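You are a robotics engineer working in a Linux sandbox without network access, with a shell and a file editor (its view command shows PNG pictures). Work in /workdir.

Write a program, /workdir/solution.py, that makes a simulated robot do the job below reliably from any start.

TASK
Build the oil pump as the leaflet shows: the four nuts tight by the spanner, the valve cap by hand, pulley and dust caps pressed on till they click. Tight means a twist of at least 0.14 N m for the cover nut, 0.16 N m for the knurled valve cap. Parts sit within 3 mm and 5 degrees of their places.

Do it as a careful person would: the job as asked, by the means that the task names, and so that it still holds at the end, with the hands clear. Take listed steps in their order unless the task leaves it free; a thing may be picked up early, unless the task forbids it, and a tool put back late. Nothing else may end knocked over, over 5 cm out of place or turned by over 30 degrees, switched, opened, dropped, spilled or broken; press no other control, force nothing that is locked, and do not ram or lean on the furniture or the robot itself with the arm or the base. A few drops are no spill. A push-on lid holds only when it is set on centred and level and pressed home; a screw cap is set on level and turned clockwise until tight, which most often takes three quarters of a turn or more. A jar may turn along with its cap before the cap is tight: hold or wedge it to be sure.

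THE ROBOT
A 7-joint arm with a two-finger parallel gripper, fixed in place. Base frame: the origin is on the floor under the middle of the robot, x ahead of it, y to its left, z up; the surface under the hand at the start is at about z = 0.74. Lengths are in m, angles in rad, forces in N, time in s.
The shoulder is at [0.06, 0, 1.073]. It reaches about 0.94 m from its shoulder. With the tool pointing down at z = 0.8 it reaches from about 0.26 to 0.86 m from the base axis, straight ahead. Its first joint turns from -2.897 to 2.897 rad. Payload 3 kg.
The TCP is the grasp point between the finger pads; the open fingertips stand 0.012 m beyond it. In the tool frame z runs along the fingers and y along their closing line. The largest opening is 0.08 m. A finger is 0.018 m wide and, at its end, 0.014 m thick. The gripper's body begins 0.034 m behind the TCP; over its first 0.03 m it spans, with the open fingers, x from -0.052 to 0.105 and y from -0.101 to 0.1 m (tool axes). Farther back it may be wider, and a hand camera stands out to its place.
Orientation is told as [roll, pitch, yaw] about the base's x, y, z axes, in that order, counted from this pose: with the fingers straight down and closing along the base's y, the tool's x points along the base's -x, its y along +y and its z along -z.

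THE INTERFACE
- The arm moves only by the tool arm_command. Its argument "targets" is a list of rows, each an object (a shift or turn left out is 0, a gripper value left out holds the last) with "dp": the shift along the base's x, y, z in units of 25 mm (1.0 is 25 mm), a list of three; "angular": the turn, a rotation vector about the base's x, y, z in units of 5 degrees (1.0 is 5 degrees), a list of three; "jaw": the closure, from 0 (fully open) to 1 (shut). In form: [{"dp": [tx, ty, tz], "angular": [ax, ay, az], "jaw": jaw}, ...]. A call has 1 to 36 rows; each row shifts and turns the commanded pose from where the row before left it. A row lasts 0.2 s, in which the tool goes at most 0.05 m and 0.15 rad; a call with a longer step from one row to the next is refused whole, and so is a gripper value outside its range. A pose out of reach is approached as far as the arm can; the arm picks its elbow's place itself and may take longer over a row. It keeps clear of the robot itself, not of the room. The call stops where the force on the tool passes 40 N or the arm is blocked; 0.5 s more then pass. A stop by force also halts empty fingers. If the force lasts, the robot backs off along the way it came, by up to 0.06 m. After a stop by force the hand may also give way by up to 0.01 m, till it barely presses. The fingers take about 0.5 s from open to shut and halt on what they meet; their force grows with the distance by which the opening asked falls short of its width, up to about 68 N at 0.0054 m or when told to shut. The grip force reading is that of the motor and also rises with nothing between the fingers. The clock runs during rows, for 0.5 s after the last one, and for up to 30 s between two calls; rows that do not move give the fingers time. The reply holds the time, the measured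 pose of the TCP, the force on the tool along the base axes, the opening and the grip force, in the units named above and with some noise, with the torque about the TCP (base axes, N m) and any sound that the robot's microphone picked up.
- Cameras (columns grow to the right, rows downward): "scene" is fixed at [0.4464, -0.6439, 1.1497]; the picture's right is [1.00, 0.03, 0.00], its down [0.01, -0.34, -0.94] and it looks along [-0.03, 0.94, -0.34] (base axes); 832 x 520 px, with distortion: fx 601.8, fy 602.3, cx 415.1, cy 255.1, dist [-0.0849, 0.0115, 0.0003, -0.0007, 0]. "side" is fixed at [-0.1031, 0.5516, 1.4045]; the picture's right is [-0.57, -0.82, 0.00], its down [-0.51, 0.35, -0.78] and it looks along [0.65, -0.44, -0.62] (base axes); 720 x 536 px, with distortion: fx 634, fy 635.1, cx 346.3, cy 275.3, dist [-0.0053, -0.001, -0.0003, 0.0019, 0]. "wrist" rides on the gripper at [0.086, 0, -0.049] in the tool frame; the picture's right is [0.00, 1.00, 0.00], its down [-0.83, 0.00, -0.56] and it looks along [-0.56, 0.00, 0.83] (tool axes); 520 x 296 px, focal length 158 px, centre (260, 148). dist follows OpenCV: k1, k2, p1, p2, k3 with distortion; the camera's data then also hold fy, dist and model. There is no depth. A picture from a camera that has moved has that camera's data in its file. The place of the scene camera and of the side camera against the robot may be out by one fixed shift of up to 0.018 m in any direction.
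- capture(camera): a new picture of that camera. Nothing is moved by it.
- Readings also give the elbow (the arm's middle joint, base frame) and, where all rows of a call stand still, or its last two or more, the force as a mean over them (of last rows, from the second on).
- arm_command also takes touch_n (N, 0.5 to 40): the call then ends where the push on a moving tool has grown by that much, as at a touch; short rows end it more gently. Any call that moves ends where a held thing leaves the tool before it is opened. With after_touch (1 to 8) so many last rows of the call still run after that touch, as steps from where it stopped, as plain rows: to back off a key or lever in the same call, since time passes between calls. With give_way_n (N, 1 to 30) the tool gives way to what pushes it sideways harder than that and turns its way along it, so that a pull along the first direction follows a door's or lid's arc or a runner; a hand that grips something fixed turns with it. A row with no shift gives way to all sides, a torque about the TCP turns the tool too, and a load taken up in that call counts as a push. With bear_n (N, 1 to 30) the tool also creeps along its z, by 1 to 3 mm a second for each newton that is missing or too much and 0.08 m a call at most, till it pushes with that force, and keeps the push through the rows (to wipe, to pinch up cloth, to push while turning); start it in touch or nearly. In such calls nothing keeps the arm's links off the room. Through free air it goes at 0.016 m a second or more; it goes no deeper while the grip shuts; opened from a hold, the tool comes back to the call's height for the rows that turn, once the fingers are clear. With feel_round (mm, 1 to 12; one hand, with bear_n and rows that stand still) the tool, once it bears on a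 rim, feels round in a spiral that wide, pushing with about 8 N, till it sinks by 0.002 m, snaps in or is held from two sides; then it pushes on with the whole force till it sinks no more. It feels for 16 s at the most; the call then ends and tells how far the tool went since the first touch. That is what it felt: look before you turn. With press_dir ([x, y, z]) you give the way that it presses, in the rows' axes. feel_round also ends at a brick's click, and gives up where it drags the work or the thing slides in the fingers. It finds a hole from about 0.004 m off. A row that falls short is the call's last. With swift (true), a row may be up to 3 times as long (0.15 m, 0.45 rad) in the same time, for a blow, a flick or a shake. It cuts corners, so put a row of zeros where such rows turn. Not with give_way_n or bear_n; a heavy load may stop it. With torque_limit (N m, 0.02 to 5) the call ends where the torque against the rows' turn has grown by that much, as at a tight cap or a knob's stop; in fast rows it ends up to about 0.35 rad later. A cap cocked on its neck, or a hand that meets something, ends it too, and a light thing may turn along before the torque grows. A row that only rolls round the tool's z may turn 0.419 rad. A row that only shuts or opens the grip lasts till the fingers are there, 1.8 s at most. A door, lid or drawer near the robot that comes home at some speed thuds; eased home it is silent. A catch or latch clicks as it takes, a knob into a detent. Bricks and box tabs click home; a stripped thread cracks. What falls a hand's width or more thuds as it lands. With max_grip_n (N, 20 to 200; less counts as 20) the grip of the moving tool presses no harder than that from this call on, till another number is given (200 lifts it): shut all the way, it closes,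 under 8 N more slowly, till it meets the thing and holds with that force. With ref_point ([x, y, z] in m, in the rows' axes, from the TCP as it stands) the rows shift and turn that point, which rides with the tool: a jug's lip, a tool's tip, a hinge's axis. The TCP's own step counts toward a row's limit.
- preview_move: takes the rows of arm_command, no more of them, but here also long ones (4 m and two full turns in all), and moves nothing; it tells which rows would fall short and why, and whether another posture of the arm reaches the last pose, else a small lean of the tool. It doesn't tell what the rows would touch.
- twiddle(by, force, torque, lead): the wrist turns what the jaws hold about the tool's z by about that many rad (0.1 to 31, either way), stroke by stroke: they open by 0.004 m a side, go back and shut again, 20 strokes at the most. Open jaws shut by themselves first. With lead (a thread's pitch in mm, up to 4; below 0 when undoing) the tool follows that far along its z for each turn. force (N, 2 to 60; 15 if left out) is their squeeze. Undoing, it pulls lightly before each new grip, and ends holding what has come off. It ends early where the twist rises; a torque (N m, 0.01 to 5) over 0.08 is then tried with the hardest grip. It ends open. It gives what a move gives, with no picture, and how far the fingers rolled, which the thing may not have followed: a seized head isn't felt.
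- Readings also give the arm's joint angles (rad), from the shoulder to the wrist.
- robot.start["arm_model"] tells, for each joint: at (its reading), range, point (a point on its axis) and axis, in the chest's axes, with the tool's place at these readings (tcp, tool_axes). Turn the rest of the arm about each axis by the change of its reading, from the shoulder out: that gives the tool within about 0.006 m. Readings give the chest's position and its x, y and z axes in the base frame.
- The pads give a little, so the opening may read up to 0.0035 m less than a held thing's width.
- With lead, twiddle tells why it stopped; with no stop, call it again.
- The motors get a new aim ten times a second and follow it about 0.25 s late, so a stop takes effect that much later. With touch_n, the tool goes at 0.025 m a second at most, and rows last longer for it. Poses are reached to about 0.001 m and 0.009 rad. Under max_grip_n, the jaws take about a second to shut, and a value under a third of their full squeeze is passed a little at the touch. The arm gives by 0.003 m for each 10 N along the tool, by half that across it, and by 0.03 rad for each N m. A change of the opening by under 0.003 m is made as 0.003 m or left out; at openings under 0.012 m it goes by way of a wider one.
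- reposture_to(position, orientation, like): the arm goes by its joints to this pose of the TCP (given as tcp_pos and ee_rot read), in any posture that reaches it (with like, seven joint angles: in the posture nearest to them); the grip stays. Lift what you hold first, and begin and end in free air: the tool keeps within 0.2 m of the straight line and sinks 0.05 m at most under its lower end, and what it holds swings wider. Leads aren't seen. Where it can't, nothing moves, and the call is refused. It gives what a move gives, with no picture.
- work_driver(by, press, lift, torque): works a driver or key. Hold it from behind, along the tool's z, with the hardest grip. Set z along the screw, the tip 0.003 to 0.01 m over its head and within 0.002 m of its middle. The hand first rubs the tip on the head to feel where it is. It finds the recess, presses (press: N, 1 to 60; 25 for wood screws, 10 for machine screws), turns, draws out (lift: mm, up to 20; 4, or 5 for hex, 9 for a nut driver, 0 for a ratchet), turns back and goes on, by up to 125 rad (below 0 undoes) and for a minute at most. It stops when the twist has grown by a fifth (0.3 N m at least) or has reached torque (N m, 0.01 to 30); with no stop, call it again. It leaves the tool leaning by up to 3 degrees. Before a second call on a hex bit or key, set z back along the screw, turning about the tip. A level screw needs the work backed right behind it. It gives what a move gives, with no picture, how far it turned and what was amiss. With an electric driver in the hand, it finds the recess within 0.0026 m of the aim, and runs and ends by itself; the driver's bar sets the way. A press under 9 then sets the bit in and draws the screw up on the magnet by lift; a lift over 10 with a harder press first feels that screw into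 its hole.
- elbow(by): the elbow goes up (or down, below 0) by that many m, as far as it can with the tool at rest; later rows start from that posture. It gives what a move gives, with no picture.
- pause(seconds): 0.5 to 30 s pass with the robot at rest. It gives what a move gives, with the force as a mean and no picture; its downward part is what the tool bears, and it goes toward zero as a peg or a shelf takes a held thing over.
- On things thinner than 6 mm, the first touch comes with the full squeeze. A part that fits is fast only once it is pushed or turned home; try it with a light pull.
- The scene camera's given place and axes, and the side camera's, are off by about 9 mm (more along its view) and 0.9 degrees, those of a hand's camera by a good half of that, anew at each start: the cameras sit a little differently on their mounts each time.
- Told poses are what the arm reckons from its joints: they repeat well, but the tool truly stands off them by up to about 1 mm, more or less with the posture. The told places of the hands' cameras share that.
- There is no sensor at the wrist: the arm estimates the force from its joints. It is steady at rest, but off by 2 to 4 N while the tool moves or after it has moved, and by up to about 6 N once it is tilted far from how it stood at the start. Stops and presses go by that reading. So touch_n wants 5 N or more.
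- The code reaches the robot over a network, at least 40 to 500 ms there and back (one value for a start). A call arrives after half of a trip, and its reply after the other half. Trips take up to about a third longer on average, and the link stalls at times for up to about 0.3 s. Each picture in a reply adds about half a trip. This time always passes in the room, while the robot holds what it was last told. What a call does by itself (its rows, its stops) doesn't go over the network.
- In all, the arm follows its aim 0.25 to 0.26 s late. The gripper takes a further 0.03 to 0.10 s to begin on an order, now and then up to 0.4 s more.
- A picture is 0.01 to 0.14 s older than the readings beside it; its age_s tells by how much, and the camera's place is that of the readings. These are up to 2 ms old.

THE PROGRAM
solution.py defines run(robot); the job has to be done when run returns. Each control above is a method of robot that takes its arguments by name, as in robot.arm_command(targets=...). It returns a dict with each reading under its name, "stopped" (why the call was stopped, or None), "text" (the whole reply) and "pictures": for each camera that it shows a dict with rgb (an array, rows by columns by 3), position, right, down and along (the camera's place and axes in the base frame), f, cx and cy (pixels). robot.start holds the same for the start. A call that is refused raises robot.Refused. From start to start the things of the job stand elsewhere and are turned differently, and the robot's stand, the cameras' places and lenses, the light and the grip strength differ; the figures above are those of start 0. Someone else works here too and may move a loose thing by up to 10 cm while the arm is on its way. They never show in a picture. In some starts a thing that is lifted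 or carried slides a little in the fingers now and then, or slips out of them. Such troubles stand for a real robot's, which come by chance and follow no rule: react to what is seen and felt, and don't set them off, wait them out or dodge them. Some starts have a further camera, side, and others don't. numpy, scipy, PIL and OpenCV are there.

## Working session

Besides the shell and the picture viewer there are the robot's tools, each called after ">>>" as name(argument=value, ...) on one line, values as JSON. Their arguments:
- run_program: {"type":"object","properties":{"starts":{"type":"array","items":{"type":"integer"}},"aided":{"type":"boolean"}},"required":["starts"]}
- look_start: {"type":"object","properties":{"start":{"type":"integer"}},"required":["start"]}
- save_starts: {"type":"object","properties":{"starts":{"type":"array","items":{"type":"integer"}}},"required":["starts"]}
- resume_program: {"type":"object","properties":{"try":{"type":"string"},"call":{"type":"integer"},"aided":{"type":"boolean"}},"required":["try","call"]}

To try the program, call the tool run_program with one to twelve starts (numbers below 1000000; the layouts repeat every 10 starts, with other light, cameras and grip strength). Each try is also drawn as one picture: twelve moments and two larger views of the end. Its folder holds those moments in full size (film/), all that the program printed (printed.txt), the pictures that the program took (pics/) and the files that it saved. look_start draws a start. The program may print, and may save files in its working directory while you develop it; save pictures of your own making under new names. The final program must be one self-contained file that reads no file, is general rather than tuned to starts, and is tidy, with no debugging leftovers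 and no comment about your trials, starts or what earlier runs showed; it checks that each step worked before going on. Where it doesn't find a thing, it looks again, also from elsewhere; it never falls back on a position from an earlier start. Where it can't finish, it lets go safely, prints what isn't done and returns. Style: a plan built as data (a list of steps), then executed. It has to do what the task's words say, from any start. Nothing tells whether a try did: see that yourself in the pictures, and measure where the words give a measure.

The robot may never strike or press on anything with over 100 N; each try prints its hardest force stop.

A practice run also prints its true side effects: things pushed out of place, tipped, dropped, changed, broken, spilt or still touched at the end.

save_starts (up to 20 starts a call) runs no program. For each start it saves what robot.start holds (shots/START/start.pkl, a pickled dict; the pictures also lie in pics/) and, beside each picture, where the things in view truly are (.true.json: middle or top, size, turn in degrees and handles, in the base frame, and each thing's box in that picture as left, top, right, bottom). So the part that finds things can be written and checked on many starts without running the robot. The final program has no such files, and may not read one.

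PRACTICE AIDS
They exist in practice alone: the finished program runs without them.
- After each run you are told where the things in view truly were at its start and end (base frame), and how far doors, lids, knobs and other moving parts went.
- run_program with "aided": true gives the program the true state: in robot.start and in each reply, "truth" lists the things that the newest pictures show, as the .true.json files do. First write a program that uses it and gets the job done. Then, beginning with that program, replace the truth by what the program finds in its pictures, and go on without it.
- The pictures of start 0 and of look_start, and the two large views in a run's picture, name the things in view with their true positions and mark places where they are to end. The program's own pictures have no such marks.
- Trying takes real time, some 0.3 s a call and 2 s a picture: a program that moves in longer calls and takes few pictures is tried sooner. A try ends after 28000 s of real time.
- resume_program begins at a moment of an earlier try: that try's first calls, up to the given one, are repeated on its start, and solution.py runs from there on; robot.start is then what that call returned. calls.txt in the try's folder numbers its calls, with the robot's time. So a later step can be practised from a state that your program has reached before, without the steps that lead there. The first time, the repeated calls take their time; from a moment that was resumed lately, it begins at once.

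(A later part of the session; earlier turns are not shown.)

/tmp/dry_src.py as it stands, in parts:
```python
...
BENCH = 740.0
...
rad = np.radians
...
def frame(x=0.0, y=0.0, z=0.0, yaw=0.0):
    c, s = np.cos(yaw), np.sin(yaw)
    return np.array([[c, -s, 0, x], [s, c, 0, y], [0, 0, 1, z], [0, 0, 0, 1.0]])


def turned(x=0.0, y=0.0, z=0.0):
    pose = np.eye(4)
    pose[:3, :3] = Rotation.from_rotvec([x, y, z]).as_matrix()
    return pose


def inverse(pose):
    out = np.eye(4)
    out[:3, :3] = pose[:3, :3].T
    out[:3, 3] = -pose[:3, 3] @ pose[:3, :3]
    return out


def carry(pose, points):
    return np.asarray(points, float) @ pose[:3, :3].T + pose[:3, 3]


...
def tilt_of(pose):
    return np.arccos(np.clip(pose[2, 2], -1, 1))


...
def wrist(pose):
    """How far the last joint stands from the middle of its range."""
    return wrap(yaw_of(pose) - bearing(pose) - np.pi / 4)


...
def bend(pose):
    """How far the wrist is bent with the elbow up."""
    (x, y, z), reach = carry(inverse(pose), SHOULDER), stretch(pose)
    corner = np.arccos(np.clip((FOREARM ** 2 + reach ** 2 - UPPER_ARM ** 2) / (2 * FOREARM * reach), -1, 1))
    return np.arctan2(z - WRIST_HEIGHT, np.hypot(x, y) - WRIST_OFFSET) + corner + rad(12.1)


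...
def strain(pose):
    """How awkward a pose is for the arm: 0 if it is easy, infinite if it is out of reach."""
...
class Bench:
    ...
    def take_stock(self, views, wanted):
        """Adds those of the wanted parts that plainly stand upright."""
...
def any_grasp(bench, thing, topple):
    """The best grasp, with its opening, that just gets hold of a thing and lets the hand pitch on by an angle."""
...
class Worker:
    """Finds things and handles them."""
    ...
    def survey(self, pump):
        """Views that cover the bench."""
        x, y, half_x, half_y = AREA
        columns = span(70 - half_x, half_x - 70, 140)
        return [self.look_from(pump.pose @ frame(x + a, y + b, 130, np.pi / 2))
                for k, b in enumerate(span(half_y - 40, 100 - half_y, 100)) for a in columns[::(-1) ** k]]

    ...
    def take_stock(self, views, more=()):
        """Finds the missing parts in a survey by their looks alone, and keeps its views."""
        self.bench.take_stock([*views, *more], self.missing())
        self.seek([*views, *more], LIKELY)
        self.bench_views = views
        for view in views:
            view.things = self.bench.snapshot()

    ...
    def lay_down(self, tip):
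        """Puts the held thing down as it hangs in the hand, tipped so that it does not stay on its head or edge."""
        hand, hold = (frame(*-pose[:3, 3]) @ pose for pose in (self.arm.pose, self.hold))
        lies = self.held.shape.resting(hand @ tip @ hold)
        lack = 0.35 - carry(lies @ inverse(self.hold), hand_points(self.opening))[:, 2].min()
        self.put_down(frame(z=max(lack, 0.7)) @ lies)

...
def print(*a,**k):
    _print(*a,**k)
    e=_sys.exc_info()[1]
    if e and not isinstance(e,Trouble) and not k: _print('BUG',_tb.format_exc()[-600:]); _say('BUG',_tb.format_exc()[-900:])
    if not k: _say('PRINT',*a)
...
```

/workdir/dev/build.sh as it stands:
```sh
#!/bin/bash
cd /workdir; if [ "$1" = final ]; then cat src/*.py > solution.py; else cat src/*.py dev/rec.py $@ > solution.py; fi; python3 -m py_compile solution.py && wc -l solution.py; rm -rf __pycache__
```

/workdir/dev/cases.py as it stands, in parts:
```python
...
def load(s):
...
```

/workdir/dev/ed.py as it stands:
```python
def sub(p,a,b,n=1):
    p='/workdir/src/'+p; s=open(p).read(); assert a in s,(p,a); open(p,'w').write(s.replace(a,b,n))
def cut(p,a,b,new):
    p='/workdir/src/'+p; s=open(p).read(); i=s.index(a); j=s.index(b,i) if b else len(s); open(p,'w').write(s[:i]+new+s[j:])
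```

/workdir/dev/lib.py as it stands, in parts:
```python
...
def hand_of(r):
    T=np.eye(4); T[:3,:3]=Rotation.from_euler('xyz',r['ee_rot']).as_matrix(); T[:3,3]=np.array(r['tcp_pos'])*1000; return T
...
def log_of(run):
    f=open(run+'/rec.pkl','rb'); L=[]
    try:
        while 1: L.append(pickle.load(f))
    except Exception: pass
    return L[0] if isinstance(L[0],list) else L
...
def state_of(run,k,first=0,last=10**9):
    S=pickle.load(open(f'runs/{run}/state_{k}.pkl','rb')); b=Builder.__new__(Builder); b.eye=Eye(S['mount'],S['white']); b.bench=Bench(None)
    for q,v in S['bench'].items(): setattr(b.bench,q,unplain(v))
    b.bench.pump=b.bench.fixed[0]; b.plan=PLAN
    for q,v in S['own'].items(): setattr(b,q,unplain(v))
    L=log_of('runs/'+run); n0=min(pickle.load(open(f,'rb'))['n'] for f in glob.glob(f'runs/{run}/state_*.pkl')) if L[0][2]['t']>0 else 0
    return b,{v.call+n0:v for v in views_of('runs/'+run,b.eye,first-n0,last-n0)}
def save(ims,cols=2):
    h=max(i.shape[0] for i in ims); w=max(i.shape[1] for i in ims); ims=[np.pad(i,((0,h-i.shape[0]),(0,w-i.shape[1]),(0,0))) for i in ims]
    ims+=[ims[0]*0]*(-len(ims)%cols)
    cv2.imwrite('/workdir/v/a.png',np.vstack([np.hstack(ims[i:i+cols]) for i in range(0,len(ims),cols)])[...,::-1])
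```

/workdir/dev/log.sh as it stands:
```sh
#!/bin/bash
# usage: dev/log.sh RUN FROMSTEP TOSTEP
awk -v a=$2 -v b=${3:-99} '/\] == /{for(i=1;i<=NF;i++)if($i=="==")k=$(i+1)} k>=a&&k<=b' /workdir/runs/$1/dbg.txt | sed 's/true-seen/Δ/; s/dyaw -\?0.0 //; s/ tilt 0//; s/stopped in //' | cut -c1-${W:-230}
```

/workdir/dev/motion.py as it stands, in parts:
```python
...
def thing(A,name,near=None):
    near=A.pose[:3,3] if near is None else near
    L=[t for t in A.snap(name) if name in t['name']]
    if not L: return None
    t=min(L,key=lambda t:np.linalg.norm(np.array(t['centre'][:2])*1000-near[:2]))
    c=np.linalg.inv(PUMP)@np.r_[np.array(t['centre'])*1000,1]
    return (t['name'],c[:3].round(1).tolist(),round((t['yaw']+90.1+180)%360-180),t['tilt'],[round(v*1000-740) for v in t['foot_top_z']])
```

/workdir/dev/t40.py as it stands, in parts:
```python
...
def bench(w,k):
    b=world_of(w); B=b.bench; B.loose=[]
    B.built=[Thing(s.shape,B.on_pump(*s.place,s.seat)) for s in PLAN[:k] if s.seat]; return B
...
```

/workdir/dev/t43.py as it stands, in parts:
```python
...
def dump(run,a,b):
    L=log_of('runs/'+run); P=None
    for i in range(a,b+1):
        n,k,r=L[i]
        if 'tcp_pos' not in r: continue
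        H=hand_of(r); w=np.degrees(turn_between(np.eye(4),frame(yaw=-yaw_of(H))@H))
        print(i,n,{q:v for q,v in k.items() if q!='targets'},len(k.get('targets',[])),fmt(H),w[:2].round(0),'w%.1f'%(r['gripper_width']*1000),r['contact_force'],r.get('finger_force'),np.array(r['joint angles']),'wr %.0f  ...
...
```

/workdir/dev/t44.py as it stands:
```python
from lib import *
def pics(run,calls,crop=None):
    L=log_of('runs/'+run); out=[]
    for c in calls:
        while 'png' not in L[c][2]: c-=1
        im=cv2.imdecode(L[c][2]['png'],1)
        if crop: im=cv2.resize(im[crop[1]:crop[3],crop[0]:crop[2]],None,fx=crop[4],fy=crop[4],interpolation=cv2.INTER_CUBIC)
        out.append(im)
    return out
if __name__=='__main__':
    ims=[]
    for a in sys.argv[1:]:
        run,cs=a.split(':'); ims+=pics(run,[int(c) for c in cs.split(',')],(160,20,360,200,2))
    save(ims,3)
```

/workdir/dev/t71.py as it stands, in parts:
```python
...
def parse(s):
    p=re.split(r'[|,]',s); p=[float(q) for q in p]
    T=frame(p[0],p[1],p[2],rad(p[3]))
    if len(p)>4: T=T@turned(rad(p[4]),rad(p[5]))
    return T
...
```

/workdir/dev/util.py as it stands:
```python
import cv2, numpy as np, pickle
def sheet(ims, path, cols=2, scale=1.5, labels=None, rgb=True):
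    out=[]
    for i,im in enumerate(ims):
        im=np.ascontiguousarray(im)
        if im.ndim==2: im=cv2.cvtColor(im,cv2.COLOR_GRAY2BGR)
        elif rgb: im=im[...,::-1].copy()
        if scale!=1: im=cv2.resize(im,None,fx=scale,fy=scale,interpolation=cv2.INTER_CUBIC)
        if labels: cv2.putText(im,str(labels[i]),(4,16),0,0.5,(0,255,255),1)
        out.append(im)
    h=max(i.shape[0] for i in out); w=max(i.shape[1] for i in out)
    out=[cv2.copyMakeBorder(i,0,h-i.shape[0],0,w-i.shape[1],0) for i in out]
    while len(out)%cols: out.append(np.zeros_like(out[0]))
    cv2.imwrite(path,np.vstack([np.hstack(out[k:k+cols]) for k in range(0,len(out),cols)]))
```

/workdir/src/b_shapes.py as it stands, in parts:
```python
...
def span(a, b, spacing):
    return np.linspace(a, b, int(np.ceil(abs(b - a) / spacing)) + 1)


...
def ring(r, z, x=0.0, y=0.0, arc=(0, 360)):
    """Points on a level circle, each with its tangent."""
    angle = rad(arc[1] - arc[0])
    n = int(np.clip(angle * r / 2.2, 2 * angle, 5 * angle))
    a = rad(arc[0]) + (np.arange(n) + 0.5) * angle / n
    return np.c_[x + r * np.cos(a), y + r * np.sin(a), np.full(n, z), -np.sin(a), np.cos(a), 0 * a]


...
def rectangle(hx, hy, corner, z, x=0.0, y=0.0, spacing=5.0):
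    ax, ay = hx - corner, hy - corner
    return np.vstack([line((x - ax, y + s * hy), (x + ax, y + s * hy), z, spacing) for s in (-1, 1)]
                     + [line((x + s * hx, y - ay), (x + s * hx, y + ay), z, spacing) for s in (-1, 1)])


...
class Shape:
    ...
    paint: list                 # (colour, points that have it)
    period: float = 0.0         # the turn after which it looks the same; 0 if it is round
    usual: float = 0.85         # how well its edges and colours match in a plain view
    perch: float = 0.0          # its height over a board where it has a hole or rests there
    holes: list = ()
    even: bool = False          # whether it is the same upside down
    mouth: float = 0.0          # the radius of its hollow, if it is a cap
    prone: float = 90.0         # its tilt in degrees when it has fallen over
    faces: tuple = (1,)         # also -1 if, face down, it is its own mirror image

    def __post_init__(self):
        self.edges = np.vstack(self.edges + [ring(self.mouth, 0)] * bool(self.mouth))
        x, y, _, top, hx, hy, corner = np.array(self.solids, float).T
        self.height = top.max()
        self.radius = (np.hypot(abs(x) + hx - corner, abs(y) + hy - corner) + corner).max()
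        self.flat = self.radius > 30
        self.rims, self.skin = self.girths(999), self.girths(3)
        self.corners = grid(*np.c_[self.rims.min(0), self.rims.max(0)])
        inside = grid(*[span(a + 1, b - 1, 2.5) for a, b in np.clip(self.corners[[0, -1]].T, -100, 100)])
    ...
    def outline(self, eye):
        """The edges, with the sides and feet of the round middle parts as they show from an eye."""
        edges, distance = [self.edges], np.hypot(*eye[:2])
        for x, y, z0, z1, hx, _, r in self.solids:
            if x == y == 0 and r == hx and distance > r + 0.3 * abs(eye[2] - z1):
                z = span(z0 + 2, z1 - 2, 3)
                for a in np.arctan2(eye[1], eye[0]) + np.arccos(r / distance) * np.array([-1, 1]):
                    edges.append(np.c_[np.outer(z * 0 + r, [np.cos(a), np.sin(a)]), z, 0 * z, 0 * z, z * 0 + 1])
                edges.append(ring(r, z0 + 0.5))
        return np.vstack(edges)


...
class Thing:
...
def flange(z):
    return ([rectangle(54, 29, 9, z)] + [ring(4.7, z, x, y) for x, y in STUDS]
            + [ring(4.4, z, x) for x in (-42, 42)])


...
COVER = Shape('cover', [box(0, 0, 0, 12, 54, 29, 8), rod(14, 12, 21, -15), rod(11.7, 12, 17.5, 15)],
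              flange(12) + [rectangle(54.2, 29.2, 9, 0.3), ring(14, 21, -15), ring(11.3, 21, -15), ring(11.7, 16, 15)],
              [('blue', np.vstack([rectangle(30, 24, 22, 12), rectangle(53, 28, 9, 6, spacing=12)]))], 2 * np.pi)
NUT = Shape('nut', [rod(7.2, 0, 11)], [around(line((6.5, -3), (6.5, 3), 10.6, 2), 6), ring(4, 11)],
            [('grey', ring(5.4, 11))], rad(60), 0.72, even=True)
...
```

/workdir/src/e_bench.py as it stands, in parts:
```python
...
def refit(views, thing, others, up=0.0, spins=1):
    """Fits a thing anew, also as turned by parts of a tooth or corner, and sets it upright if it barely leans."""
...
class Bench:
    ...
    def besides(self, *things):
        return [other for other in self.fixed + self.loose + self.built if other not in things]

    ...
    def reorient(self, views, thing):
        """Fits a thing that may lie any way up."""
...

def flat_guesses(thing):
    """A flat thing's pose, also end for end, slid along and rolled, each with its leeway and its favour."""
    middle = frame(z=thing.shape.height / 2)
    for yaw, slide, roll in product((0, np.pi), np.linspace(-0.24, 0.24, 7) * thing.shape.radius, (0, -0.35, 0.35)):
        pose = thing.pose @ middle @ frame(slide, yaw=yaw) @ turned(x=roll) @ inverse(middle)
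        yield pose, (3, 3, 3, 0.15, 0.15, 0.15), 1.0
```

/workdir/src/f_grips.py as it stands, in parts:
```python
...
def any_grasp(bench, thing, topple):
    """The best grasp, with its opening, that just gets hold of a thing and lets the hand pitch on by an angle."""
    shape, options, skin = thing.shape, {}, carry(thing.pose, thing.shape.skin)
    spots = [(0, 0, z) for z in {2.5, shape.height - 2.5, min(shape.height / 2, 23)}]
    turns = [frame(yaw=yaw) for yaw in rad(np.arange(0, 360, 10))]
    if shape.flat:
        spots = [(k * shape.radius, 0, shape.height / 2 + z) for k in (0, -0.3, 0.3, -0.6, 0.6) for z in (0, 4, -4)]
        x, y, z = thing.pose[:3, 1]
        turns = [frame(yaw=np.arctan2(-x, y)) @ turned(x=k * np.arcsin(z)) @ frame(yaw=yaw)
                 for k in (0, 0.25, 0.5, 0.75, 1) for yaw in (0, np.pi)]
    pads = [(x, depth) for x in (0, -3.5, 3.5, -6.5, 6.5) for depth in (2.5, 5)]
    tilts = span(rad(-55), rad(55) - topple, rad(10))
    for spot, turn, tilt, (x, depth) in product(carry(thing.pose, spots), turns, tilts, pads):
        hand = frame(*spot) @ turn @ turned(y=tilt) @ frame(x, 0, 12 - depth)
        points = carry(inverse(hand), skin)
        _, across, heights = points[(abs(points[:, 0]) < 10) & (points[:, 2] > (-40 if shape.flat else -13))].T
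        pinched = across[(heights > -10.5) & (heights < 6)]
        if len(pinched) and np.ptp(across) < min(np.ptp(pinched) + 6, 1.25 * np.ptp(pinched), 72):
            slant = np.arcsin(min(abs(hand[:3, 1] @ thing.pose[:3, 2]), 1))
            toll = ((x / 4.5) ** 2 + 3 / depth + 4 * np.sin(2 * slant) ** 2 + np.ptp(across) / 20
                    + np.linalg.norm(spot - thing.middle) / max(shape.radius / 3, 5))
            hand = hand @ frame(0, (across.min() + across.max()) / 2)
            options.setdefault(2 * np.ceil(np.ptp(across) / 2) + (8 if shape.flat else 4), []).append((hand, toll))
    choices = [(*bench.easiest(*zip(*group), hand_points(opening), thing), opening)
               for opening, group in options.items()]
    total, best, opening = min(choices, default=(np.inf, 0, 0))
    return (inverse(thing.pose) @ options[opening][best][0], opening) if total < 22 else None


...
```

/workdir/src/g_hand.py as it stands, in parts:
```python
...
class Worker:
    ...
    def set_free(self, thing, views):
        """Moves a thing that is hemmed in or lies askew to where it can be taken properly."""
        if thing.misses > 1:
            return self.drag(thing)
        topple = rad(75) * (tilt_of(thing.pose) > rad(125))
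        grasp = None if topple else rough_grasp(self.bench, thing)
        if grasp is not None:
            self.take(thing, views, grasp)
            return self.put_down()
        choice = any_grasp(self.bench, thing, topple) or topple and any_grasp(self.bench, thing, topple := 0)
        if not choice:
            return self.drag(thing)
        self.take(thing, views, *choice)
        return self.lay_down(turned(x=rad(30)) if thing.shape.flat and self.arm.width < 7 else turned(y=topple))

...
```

```bash
cd /workdir && for s in 520 523 525 528; do echo "--- $s"; W=150 dev/log.sh 058_start$s 10 10 | grep -E "cover|took|put down|seated" | head -16; done; grep -l "INJECTED drop of cover" runs/*/dbg.txt; grep -l "set on the cover: the part has slipped" runs/*/dbg.txt
```

```text
--- 520
[601 t1086] == 10 set on the cover (0, 0) cpu 219 real 1384
[611 t1098] visit cover 1 (-281.6,71.8,14.0|-5.7) 1.09 
[618 t1110] took (-281.6,71.8,14.0|-5.6) 0.86  hand (-281.2,72.0,44.2|174.5) hold (-0.3,0.0,-14.8|-180.0) w57.8
[620 t1115] INJECTED drop of cover row 13 of 19 None
[620 t1115] PRINT set on the cover: the part has slipped out of the fingers
[639 t1139] candidates cover [('(-83.2,16.5,47.0|-7.6|-9.4,-50.2)', np.float64(0.42))]
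[645 t1176] visit cover 3 (-80.4,17.5,41.4|-2.3|-0.3,-49.8) 0.97 
[645 t1176] searched (-60.2,15.3,119.5|-1.2) missing [] last ('cover', '(-80.4,17.5,41.4|-2.3|-0.3,-49.8)', np.float64(0.97)) cpu 311
[659 t1194] visit cover 3 (-80.6,17.5,40.8|-2.2|-0.2,-49.6) 0.99 
[666 t1210] took (-80.8,17.5,41.0|-2.3|-0.2,-49.5) 0.95  hand (-91.6,18.1,71.8|177.5|0.2,19.5) hold (-4.7,0.0,-18.6|-180.0|-0.0,-30.0) w57.8
[671 t1220] put down (-29.8,-175.2,0.0|29.9) hand (-23.9,-171.6,48.8|-150.0|0.1,-34.6)
[675 t1232] visit cover 1 (-28.4,-175.1,0.0|30.0) 1.11 
[683 t1246] took (-28.4,-175.4,0.0|30.0) 0.87  hand (-28.6,-175.1,29.1|-149.8) hold (-0.1,0.0,-14.2|-180.0) w57.8
[684 t1248] PRINT set on the cover: the part has slipped out of the fingers
[703 t1272] candidates cover [('(-18.0,-111.7,4.6|17.4|6.5,-2.2)', np.float64(1.08))]
[709 t1309] visit cover 3 (-18.1,-111.4,4.6|17.4|7.2,-2.0) 1.03 
--- 523
[541 t1064] == 10 set on the cover (0, 0) cpu 255 real 1484
[551 t1078] visit cover 1 (-285.0,122.5,14.0|-0.8) 1.01 
[560 t1092] took (-284.5,122.4,14.0|-1.0) 0.78  hand (-269.4,121.9,45.6|179.0|0.1,-21.6) hold (8.3,0.0,-20.7|-180.0|-0.0,-22.0) w57.6
[562 t1098] INJECTED drop of cover row 14 of 20 None
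[562 t1098] PRINT set on the cover: the part has slipped out of the fingers
[583 t1126] candidates cover [('(-49.9,86.9,9.4|-28.1|0.4,-1.5)', np.float64(0.65))]
[589 t1162] visit cover 3 (-50.1,87.1,9.4|-28.2|0.3,-1.8) 0.60 
[607 t1194] searched (-37.7,16.3,95.6|-0.1) missing [('seal', [])] last ('cover', '(-50.1,87.1,9.4|-28.2|0.3,-1.8)', np.float64(0.6)) cpu 340
[701 t1335] visit cover 3 (-49.9,87.1,8.8|-28.1|0.5,-1.4) 0.61 
[737 t1394] searched (-8.8,97.7,10.9|62.3|-0.0,90.0) missing [('seal', [])] last ('cover', '(-49.9,87.1,8.8|-28.1|0.5,-1.4)', np.float64(0.61)) cpu 38
[811 t1508] searched () missing [('seal', [])] last ('cover', '(-49.9,87.1,8.8|-28.1|0.5,-1.4)', np.float64(0.61)) cpu 409
[817 t1517] visit cover 3 (-49.8,87.1,9.1|-28.1|0.4,-1.6) 0.62 
[824 t1531] took (-49.8,87.2,9.1|-28.1|0.5,-1.6) 0.63  hand (-63.8,94.5,43.1|151.9|-0.8,13.7) hold (-11.0,0.0,-21.2|-180.0|0.0,12.0) w57.6
[836 t1552] seated True (0.0,0.0,62.0|-0.2) 0.51 
--- 525
[413 t678] == 10 set on the cover (0, 0) cpu 114 real 762
[423 t692] visit cover 1 (-281.7,54.7,14.0|-3.1) 0.89 
[431 t704] took (-281.6,54.6,14.0|-3.2) 0.76  hand (-280.8,54.7,46.1|176.9|0.2,-22.1) hold (-5.8,0.0,-15.6|-180.0|-0.0,-22.0) w57.8
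[433 t711] INJECTED drop of cover row 13 of 18 None
[433 t711] PRINT set on the cover: the part has slipped out of the fingers
[454 t737] candidates cover [('(-173.2,30.1,23.9|178.3|14.5,3.3)', np.float64(0.56))]
[460 t773] visit cover 3 (-173.5,29.9,24.9|-2.5|-13.7,-5.3) 0.66 
[460 t773] searched (-40.3,7.7,119.3|-0.5) missing [] last ('cover', '(-173.5,29.9,24.9|-2.5|-13.7,-5.3)', np.float64(0.66)) cpu 244
[474 t796] visit cover 3 (-173.7,30.1,24.6|177.5|13.7,5.4) 0.67 
[481 t812] took (-173.7,29.9,24.8|177.5|13.8,5.3) 0.67  hand (-173.5,34.1,56.7|176.4|14.0,-4.6) hold (-1.5,0.0,-15.9|0.0|0.0,10.0) w57.8
[486 t822] put down (-53.5,135.7,0.0|59.9) hand (-54.5,134.4,50.9|59.9|0.2,-10.0)
[488 t825] visit cover 1 (-55.0,136.8,0.0|62.8) 0.18 
[488 t825] PRINT the cover has left its place
[506 t846] candidates cover [('(-53.6,136.6,8.3|59.8|-1.4,6.3)', np.float64(0.72))]
[512 t883] visit cover 3 (-53.7,136.5,8.6|59.8|-1.5,6.3) 0.73 
[512 t883] searched (-55.0,136.8,0.0|62.8) missing [] last ('cover', '(-53.7,136.5,8.6|59.8|-1.5,6.3)', np.float64(0.73)) cpu 337
--- 528
[410 t570] == 10 set on the cover (0, 0) cpu 106 real 688
[420 t580] visit cover 1 (-308.7,91.8,14.0|1.8) 0.92 
[427 t588] took (-308.8,92.0,14.0|1.8) 0.73  hand (-309.1,91.8,45.9|-178.2|-0.0,-12.0) hold (-3.3,0.0,-15.8|-180.0|-0.0,-12.0) w57.7
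[429 t592] INJECTED drop of cover row 7 of 21 None
[429 t592] PRINT set on the cover: the part has slipped out of the fingers
[450 t613] candidates cover [('(-194.9,60.7,23.6|179.2|-0.3,8.3)', np.float64(0.65))]
[456 t648] visit cover 3 (-197.4,59.1,29.7|1.1) 1.10 
[456 t648] searched (-173.5,52.0,71.6|1.1|0.1,0.2) missing [('pulley', [])] last ('cover', '(-197.4,59.1,29.7|1.1)', np.float64(1.1)) cpu 259
[524 t773] searched () missing [('pulley', [])] last ('cover', '(-197.4,59.1,29.7|1.1)', np.float64(1.1)) cpu 314
[532 t784] visit cover 3 (-197.7,59.2,29.6|1.1) 1.10 
[541 t798] took (-197.8,59.1,29.8|1.0) 1.02  hand (-197.5,59.0,59.9|-179.2|0.4,0.2) hold (0.6,0.0,-14.3|-180.0) w57.7
[553 t815] seated True (0.0,0.0,62.0|0.0) 1.02 
runs/047_start500/dbg.txt
runs/047_start502/dbg.txt
runs/052_start510/dbg.txt
runs/052_start512/dbg.txt
runs/052_start513/dbg.txt
runs/052_start514/dbg.txt
runs/052_start515/dbg.txt
runs/052_start516/dbg.txt
runs/052_start517/dbg.txt
runs/058_start520/dbg.txt
runs/058_start523/dbg.txt
runs/058_start525/dbg.txt
runs/058_start528/dbg.txt
runs/047_start44/dbg.txt
runs/047_start500/dbg.txt
runs/047_start502/dbg.txt
runs/051_start54/dbg.txt
runs/052_start510/dbg.txt
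runs/052_start512/dbg.txt
runs/052_start513/dbg.txt
runs/052_start514/dbg.txt
runs/052_start515/dbg.txt
runs/052_start516/dbg.txt
runs/052_start517/dbg.txt
runs/056_start89/dbg.txt
runs/058_start520/dbg.txt
runs/058_start523/dbg.txt
runs/058_start525/dbg.txt
runs/058_start528/dbg.txt
```

```bash
cd /workdir && for r in $(grep -l "set on the cover: the part has slipped" runs/*/dbg.txt); do echo -n "$r: "; grep "visit cover 3" $r | head -1 | cut -c1-110; echo; done | grep -v '^$'; cat > dev/t82.py <<'E'
from t44 import *
ims=pics('058_start523',[585,589,834,836])
save([cv2.resize(i,None,fx=1.5,fy=1.5,interpolation=cv2.INTER_CUBIC) for i in ims],2)
E
python3 dev/t82.py
```

```text
runs/047_start44/dbg.txt: 
runs/047_start500/dbg.txt: [589 t830] visit cover 3 (-144.2,37.1,22.7|-10.3|-9.5,12.7) 1.09 true-seen [0.7, -0.7, 0.2] dyaw -0.6 tilt 16
runs/047_start502/dbg.txt: [514 t767] visit cover 3 (-147.8,41.0,27.2|-1.1|-28.0,-0.1) 1.00 true-seen [-0.2, 0.7, 0.6] dyaw 0.1 tilt 28
runs/051_start54/dbg.txt: [389 t687] visit cover 3 (-266.0,49.2,14.0|-4.0) 1.02 true-seen [0.2, 0.3, -0.5] dyaw -0.0 tilt 0
runs/052_start510/dbg.txt: [1144 t1842] visit cover 3 (9.5,-42.6,101.4|139.4|32.1,43.1) 0.05 true-seen [34.5, 7.3, -35.6] dyaw -139.3 til
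runs/052_start512/dbg.txt: [1367 t2421] visit cover 3 (-175.1,47.7,24.4|3.6|-21.7,-0.0) 0.99 true-seen [0.4, -0.2, 0.9] dyaw 0.5 tilt 22
runs/052_start513/dbg.txt: [1037 t1658] visit cover 3 (-237.1,100.9,22.3|-0.2|-4.9,-6.7) 0.93 true-seen [-0.9, -0.6, 0.3] dyaw 0.3 tilt 9
runs/052_start514/dbg.txt: [1152 t2490] visit cover 3 (-163.4,29.3,23.1|-8.2|-18.0,-0.0) 1.04 true-seen [0.9, 0.1, -0.0] dyaw 0.2 tilt 18
runs/052_start515/dbg.txt: [891 t1494] visit cover 3 (-269.0,53.3,14.0|-3.3) 0.95 true-seen [-0.1, -0.9, -0.5] dyaw 0.3 tilt 0
runs/052_start516/dbg.txt: [1064 t1957] visit cover 3 (-188.8,41.4,25.5|10.5|-24.7,0.1) 0.99 true-seen [-0.4, -0.5, -0.1] dyaw -0.5 tilt 
runs/052_start517/dbg.txt: [1357 t2802] visit cover 3 (-224.7,88.3,22.1|2.0|-4.5,-7.4) 0.96 true-seen [0.5, -0.2, 0.6] dyaw -0.1 tilt 9
runs/056_start89/dbg.txt: [397 t616] visit cover 3 (-233.5,67.7,22.6|-0.3|-7.1,-5.9) 0.97 
runs/058_start520/dbg.txt: [645 t1176] visit cover 3 (-80.4,17.5,41.4|-2.3|-0.3,-49.8) 0.97 
runs/058_start523/dbg.txt: [589 t1162] visit cover 3 (-50.1,87.1,9.4|-28.2|0.3,-1.8) 0.60 
runs/058_start525/dbg.txt: [460 t773] visit cover 3 (-173.5,29.9,24.9|-2.5|-13.7,-5.3) 0.66 
runs/058_start528/dbg.txt: [456 t648] visit cover 3 (-197.4,59.1,29.7|1.1) 1.10 
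```

View /workdir/v/a.png

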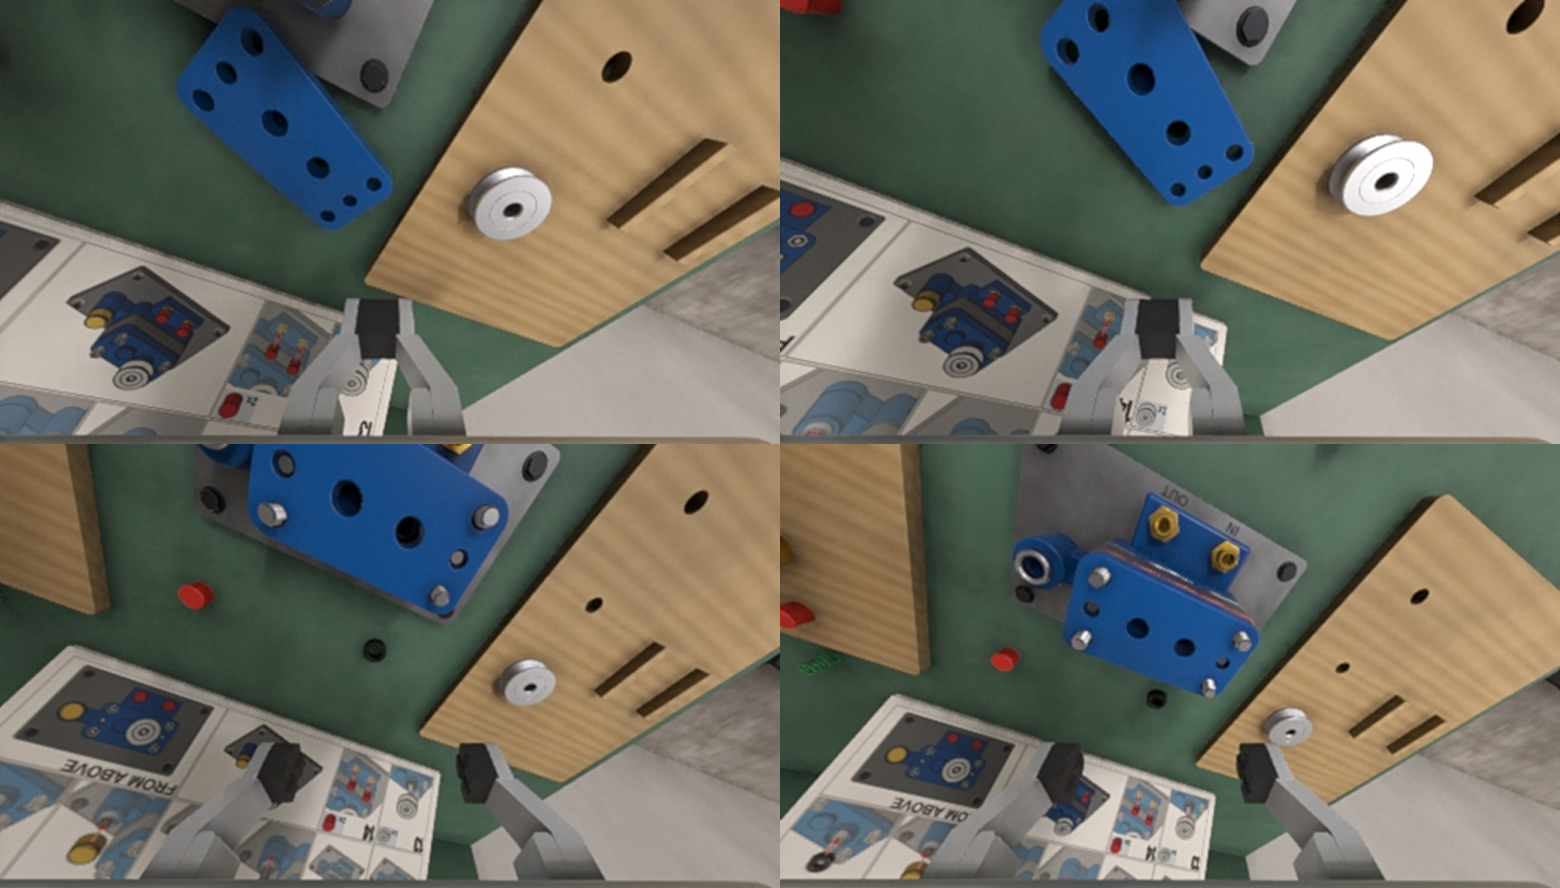

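```bash
cd /workdir && cat > /tmp/e3.py <<'E'
import sys; sys.path.insert(0,'dev')
from ed import *
sub('b_shapes.py','''    faces: tuple = (1,)         # also -1 if, face down, it is its own mirror image
''','''    faces: tuple = (1,)         # also -1 if, face down, it is its own mirror image
    underside: list = ()        # edges that show only on a plate that lies the wrong way up
''')
sub('b_shapes.py','''        edges, distance = [self.edges], np.hypot(*eye[:2])
''','''        edges, distance = [self.edges, *(self.underside if eye[2] < 0 else ())], np.hypot(*eye[:2])
''')
sub('b_shapes.py','''rectangle(53, 28, 9, 6, spacing=12)]))], 2 * np.pi)
''','''rectangle(53, 28, 9, 6, spacing=12)]))], 2 * np.pi,
              underside=flange(0)[1:] + [ring(6.4, 0, x) for x in (-15, 15)])
''')
cut('e_bench.py','def flat_guesses',None,'''def flat_guesses(thing):
    """A flat thing's pose, also end for end, slid along, rolled and turned over, each with its leeway and favour."""
    shape = thing.shape
    middle = frame(z=shape.solids[0][3] / 2 if shape.underside else shape.height / 2)
    rolls = (0, -0.35, 0.35, np.pi)[:3 + bool(shape.underside)]
    for yaw, slide, roll in product((0, np.pi), np.linspace(-0.24, 0.24, 7) * shape.radius, rolls):
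        pose = thing.pose @ middle @ frame(slide, yaw=yaw) @ turned(x=roll) @ inverse(middle)
        yield pose, (3, 3, 3, 0.15, 0.15, 0.15), 1.0


''')
sub('f_grips.py','''    tilts = span(rad(-55), rad(55) - topple, rad(10))
''','''    tilts = span(rad(-55) - min(topple, 0), rad(55) - max(topple, 0), rad(10))
''')
sub('f_grips.py','''        if len(pinched) and np.ptp(across) < min(np.ptp(pinched) + 6, 1.25 * np.ptp(pinched), 72):
''','''        cramped = ((abs(points[:, 0]) < 24) & (points[:, 2] > 31)).any()
        if len(pinched) and not cramped and np.ptp(across) < min(np.ptp(pinched) + 6, 1.25 * np.ptp(pinched), 72):
''')
sub('g_hand.py','''        topple = rad(75) * (tilt_of(thing.pose) > rad(125))
''','''        topple = rad(-110 if thing.shape.flat else 75) * (tilt_of(thing.pose) > rad(125))
''')
E
python3 /tmp/e3.py; cat dev/t71.py | head -12; cat > dev/t86.py <<'E'
from lib import *
from t71 import parse
import re
from multiprocessing import Pool
def one(a):
    run,c,s=a
    b,V=state_of(run,10,c-4,c); P=b.bench.pump.pose
    b.bench.loose=[t for t in b.bench.loose if t.shape is not COVER]
    views=[V[n] for n in sorted(V)[-3:]]
    t=Thing(COVER,P@parse(s),askew=True); t0=time.time(); b.bench.reorient(views,t); refit(views,t,b.bench.besides(),spins=4)
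    return f'{run} {c} {t.score:.2f} tilt {np.degrees(tilt_of(t.pose)):.0f} {carry(inverse(P),t.middle).round(1)} {np.degrees(np.arctan2(*(inverse(P)@t.pose)[1::-1,0])):.0f} cpu {time.time()-t0:.0f}',t.pose
jobs=[]
for r in sorted(glob.glob('runs/05[2-8]_*')):
    L=re.findall(r'\[(\d+) t\d+\] visit cover 3 \((\S+)\) (\S+)',open(r+'/dbg.txt').read())
    if os.path.exists(r+'/state_10.pkl'): jobs+=[(r[5:],int(c),s) for c,s,q in L[:(4 if r[-3:] in('523','525') else 1)] if float(q)>.3]
with Pool(2) as Pl:
    R={}
    for j,(r,p) in zip(jobs,Pl.imap(one,jobs)): print(r); R[j[:2]]=p
pickle.dump(R,open('/tmp/covers.pkl','wb'))
E
time python3 dev/t86.py
```

```text
from lib import *
import re
def parse(s):
    p=re.split(r'[|,]',s); p=[float(q) for q in p]
    T=frame(p[0],p[1],p[2],rad(p[3]))
    if len(p)>4: T=T@turned(rad(p[4]),rad(p[5]))
    return T
def cases(run):
    L=open(f'runs/{run}/dbg.txt').read().split('\n'); hold=None; out=[]; face=1
    for l in L:
        m=re.search(r'\[(\d+) t\d+\] (.*)',l)
        if not m: continue
052_start512 1367 0.98 tilt 22 [-175.3   51.6   34.1] 4 cpu 2
052_start513 1037 0.92 tilt 8 [-238.3  101.8   32.7] 0 cpu 2
052_start514 1152 1.04 tilt 18 [-162.9   32.5   33.1] -8 cpu 3
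052_start515 891 0.95 tilt 0 [-269.    53.3   23.9] -3 cpu 2
052_start516 1064 0.99 tilt 25 [-189.6   45.8   35.1] 10 cpu 3
052_start517 1357 0.96 tilt 9 [-226.1   89.1   32.4] 2 cpu 3
056_start89 397 0.97 tilt 9 [-234.5   69.    33. ] 0 cpu 2
058_start520 645 0.97 tilt 50 [-88.4  17.9  48.1] -2 cpu 3
058_start521 1002 0.53 tilt 0 [-285.1   87.6   24.1] -3 cpu 2
058_start523 589 1.12 tilt 178 [-50.1  87.1  10.9] 152 cpu 3
058_start523 701 1.13 tilt 179 [-50.   87.1  10.2] 152 cpu 3
058_start523 817 1.12 tilt 179 [-49.9  87.1  10.5] 152 cpu 3
058_start525 460 1.05 tilt 165 [-173.5   30.4   26.3] -2 cpu 3
058_start525 474 1.06 tilt 165 [-173.7   30.4   26.2] -2 cpu 3
058_start525 512 1.11 tilt 173 [-53.6 136.7  10.1] -120 cpu 3
058_start525 518 1.09 tilt 173 [-53.8 136.8  10. ] -120 cpu 3
058_start528 456 1.10 tilt 0 [-197.4   59.1   40.2] 1 cpu 2
real	0m28.270s
user	0m50.464s
sys	0m2.900s
```

```bash
cd /workdir && cat > dev/t87.py <<'E'
from lib import *
R=pickle.load(open('/tmp/covers.pkl','rb'))
class A: pass
def plan(b,t):
    t0=time.time(); I=inverse(b.bench.pump.pose)
    ch=any_grasp(b.bench,t,rad(-110)); tip=-110
    if not ch: ch=any_grasp(b.bench,t,0); tip=0
    if not ch: print('  no grasp'); return None
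    g,op=ch; b.arm=A(); b.arm.pose=t.pose@g; b.held,b.hold,b.opening=t,inverse(g),op; b.bench.loose.remove(t)
    got=[]; b.set_down=lambda goal:got.append(goal)
    try: b.lay_down(turned(y=rad(tip)))
    except Trouble as e: print('  ',e); return None
    h=got[0]@g
    print(f'  tip {tip} grasp at {g[:3,3].round(1)} open {op} pick {(I@b.arm.pose)[:3,3].round()} strain {strain(b.arm.pose):.1f} bend {np.degrees(bend(b.arm.pose)):.0f} -> goal {(I@got[0])[:3,3].round()} tilt {np.degrees(tilt_of(got[0])):.0f} hand z {h[2,3]-BENCH:.0f} strain {strain(h):.1f} bend {np.degrees(bend(h)):.0f} wrist {np.degrees(wrist(b.arm.pose)):.0f}->{np.degrees(wrist(h)):.0f} cpu {time.time()-t0:.0f}')
    b.bench.loose.append(t); t.pose=got[0]; return tip
for key in (('058_start523',589),('058_start525',460),('058_start525',512)):
    b,V=state_of(key[0],10,0,0); t=next(t for t in b.bench.loose if t.shape is COVER); t.pose=R[key]; t.askew=True; print(key)
    for _ in range(3):
        if plan(b,t)!=0: break
E
time python3 dev/t87.py
```

```text
('058_start523', 589)
  tip 0 grasp at [35.6 -0.  -0.5] open 68.0 pick [-82. 104.  21.] strain 0.0 bend 41 -> goal [ 42. 136.  22.] tilt 178 hand z 21 strain 0.0 bend 43 wrist -11->12 cpu 2
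  tip -110 grasp at [-31.6   0.   -0.5] open 68.0 pick [ 72. 129.  23.] strain 7.9 bend -4 -> goal [ 10. 131.  98.] tilt 72 hand z 67 strain 5.7 bend 48 wrist 17->-122 cpu 0
('058_start525', 460)
  tip 0 grasp at [ 1.7  0.5 -2.8] open 68.0 pick [-173.   33.   39.] strain 0.2 bend 34 -> goal [  16. -149.   26.] tilt 165 hand z 29 strain 0.2 bend 60 wrist 3->37 cpu 2
  tip -110 grasp at [-22.9   0.4   2. ] open 68.0 pick [  -4. -161.   22.] strain 5.3 bend 38 -> goal [  25. -168.   55.] tilt 75 hand z 77 strain 5.3 bend 38 wrist 38->49 cpu 0
('058_start525', 512)
  tip 0 grasp at [ 1.4 -0.   3.6] open 68.0 pick [-54. 136.  17.] strain 0.1 bend 42 -> goal [  18. -150.   25.] tilt 173 hand z 21 strain 0.1 bend 80 wrist 78->85 cpu 3
  tip -110 grasp at [22.  -0.1  0.1] open 68.0 pick [  12. -171.   27.] strain 5.3 bend 98 -> goal [  25. -168.   50.] tilt 64 hand z 69 strain 5.3 bend 40 wrist 84->55 cpu 0
real	0m9.080s
user	0m9.701s
sys	0m0.371s
```

```bash
cd /workdir && cat > dev/t88.py <<'E'
from lib import *
from t71 import parse
for s,k,c,ch in ((525,10,511,{'cover':'-53.7,136.5,8.6|59.8|-1.5,6.3'}),(523,7,328,{'long gear':'-58.8,-142.0,25.2|-96.8|-0.0,104.5','piston':'35.5,-162.6,5.9|121.9|-0.0,90.0'})):
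    run=f'runs/058_start{s}'; S=pickle.load(open(f'{run}/state_{k}.pkl','rb')); L=log_of(run); P=S['bench']['fixed'][0][2]
    S['bench']['loose']=[(t[0],t[1],P@parse(ch[t[1]]),.7,True,1) if t[1] in ch else t for t in S['bench']['loose']]
    S['n']=c; S['aim']=hand_of(L[c][2]); print(L[c][0],S['own']); pickle.dump(S,open(f'/tmp/st{s}.pkl','wb'))
E
python3 dev/t88.py; cat > /tmp/res.py <<'E'

_RESUME=f'/tmp/st{_START}.pkl'; _UNTIL={525:11,523:8}[_START]
_wp=Worker.watch_pump
def _watch(s):
    if not s.bench_views: s.take_stock(s.survey(s.bench.pump))
    _wp(s)
Worker.watch_pump=_watch
E
cp /tmp/st52?.pkl dev/; sed -i 's#/tmp/st#/workdir/dev/st#' /tmp/res.py; dev/build.sh /tmp/res.py; sed -n '510,513p' runs/058_start525/calls.txt | cut -c1-100; sed -n '327,329p' runs/058_start523/calls.txt | cut -c1-100
```

```text
arm_command {'held': None, 'hold': array([[ 1.  ,  0.  ,  0.  ,  0.44],
       [ 0.  ,  1.  ,  0.  ,  0.  ],
       [ 0.  ,  0.  ,  1.  , -8.5 ],
       [ 0.  ,  0.  ,  0.  ,  1.  ]]), 'opening': 68, 'astray': None, 'spanner_rest': None}
arm_command {'held': None, 'hold': array([[ -1.  ,   0.  ,   0.  ,  -0.82],
       [ -0.  ,  -1.  ,   0.  ,   0.  ],
       [  0.  ,   0.  ,   1.  , -16.1 ],
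       [  0.  ,   0.  ,   0.  ,   1.  ]]), 'opening': 68, 'astray': None, 'spanner_rest': None}
2161 solution.py
510 881.1 s capture
511 883.2 s arm_command
512 883.5 s capture
513 886.7 s arm_command
327 559.6 s capture
328 561.3 s arm_command
329 561.7 s capture
```

>>> resume_program(try="058_start525", call=511)

```text
start 525: the program ran to its end; ended at 1263 s after 202 calls; force stops 0; side effects: none; picture: runs/059_start525/film.png
truly, at the start (base frame, m): bronze bush middle [0.152, 0.77, 0.763], turned -48.0 degrees; dowel pin middle [0.317, 0.336, 0.765], turned -37.0 degrees; bronze bush middle [0.162, 0.572, 0.759], turned -88.0 degrees; dowel pin middle [0.358, 0.304, 0.765], turned -37.0 degrees; shaft seal middle [0.361, 0.678, 0.745], turned 26.0 degrees; gear chamber middle [-0.072, 0.687, 0.764], turned -48.0 degrees; copper gasket middle [0.003, 0.754, 0.767], turned -48.0 degrees; pump cover middle [0.081, 0.823, 0.764], turned -48.0 degrees; long-shaft gear middle [0.307, 0.621, 0.779], turned 53.0 degrees; short-shaft gear middle [0.16, 0.449, 0.763], turned -35.0 degrees; valve piston middle [0.19, 0.399, 0.748], turned 79.0 degrees; valve spring middle [0.086, 0.5, 0.751], turned 56.0 degrees; cover nut middle [0.347, 0.375, 0.759], turned -37.0 degrees; cover nut middle [0.388, 0.344, 0.759], turned -37.0 degrees; cover nut middle [0.277, 0.512, 0.755], turned -53.0 degrees; cover nut middle [0.418, 0.384, 0.759], turned -37.0 degrees
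truly, at the end (base frame, m): bronze bush middle [0.252, 0.576, 0.771], turned -49.0 degrees; dowel pin middle [0.212, 0.616, 0.789], turned -76.0 degrees; bronze bush middle [0.231, 0.597, 0.771], turned -124.0 degrees; dowel pin middle [0.271, 0.556, 0.789], turned -82.0 degrees; shaft seal middle [0.361, 0.678, 0.745], turned 26.0 degrees; gear chamber middle [0.241, 0.586, 0.79], turned -45.0 degrees; copper gasket middle [0.241, 0.586, 0.801], turned -45.0 degrees; pump cover middle [0.241, 0.586, 0.812], turned -46.0 degrees; long-shaft gear middle [0.23, 0.597, 0.806], turned 50.0 degrees; short-shaft gear middle [0.252, 0.576, 0.79], turned -32.0 degrees; valve piston middle [0.19, 0.399, 0.748], turned 79.0 degrees; valve spring middle [0.086, 0.5, 0.751], turned 56.0 degrees; cover nut middle [0.347, 0.375, 0.759], turned -37.0 degrees; cover nut middle [0.388, 0.344, 0.759], turned -37.0 degrees; cover nut middle [0.248, 0.399, 0.745], turned -30.0 degrees; cover nut middle [0.418, 0.384, 0.759], turned -37.0 degrees
set on the cover: the part has slipped out of the fingers
the cover has left its place
```

>>> resume_program(try="058_start523", call=328)

```text
start 523: the program ran to its end; ended at 749 s after 107 calls; force stops 0; side effects: none; picture: runs/060_start523/film.png
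truly, at the start (base frame, m): bronze bush middle [0.724, 0.442, 0.763], turned -91.0 degrees; dowel pin middle [0.463, 0.045, 0.765], turned -92.0 degrees; bronze bush middle [0.496, 0.221, 0.749], turned 92.0 degrees; dowel pin middle [0.461, -0.007, 0.765], turned -92.0 degrees; shaft seal middle [0.687, 0.284, 0.745], turned 22.0 degrees; gear chamber middle [0.503, 0.533, 0.764], turned -91.0 degrees; copper gasket middle [0.603, 0.531, 0.767], turned -91.0 degrees; pump cover middle [0.708, 0.529, 0.764], turned -91.0 degrees; long-shaft gear middle [0.506, 0.272, 0.779], turned -73.0 degrees; short-shaft gear middle [0.395, 0.182, 0.763], turned -58.0 degrees; valve piston middle [0.441, 0.268, 0.748], turned -139.0 degrees; valve spring middle [0.773, -0.024, 0.751], turned 66.0 degrees; cover nut middle [0.444, 0.233, 0.745], turned 113.0 degrees; cover nut middle [0.511, -0.01, 0.759], turned -92.0 degrees; cover nut middle [0.563, 0.04, 0.759], turned -92.0 degrees; cover nut middle [0.561, -0.012, 0.759], turned -92.0 degrees
truly, at the end (base frame, m): bronze bush middle [0.585, 0.229, 0.771], turned -75.0 degrees; dowel pin middle [0.585, 0.286, 0.789], turned -136.0 degrees; bronze bush middle [0.585, 0.259, 0.771], turned 153.0 degrees; dowel pin middle [0.585, 0.202, 0.789], turned -148.0 degrees; shaft seal middle [0.687, 0.284, 0.745], turned 22.0 degrees; gear chamber middle [0.585, 0.244, 0.79], turned -90.0 degrees; copper gasket middle [0.603, 0.531, 0.767], turned -91.0 degrees; pump cover middle [0.708, 0.529, 0.764], turned -91.0 degrees; long-shaft gear middle [0.585, 0.259, 0.806], turned -135.0 degrees; short-shaft gear middle [0.395, 0.182, 0.763], turned -58.0 degrees; valve piston middle [0.429, 0.212, 0.746], turned 121.0 degrees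; valve spring middle [0.773, -0.024, 0.751], turned 66.0 degrees; cover nut middle [0.444, 0.233, 0.745], turned 113.0 degrees; cover nut middle [0.511, -0.01, 0.759], turned -92.0 degrees; cover nut middle [0.563, 0.04, 0.759], turned -92.0 degrees; cover nut middle [0.561, -0.012, 0.759], turned -92.0 degrees
```

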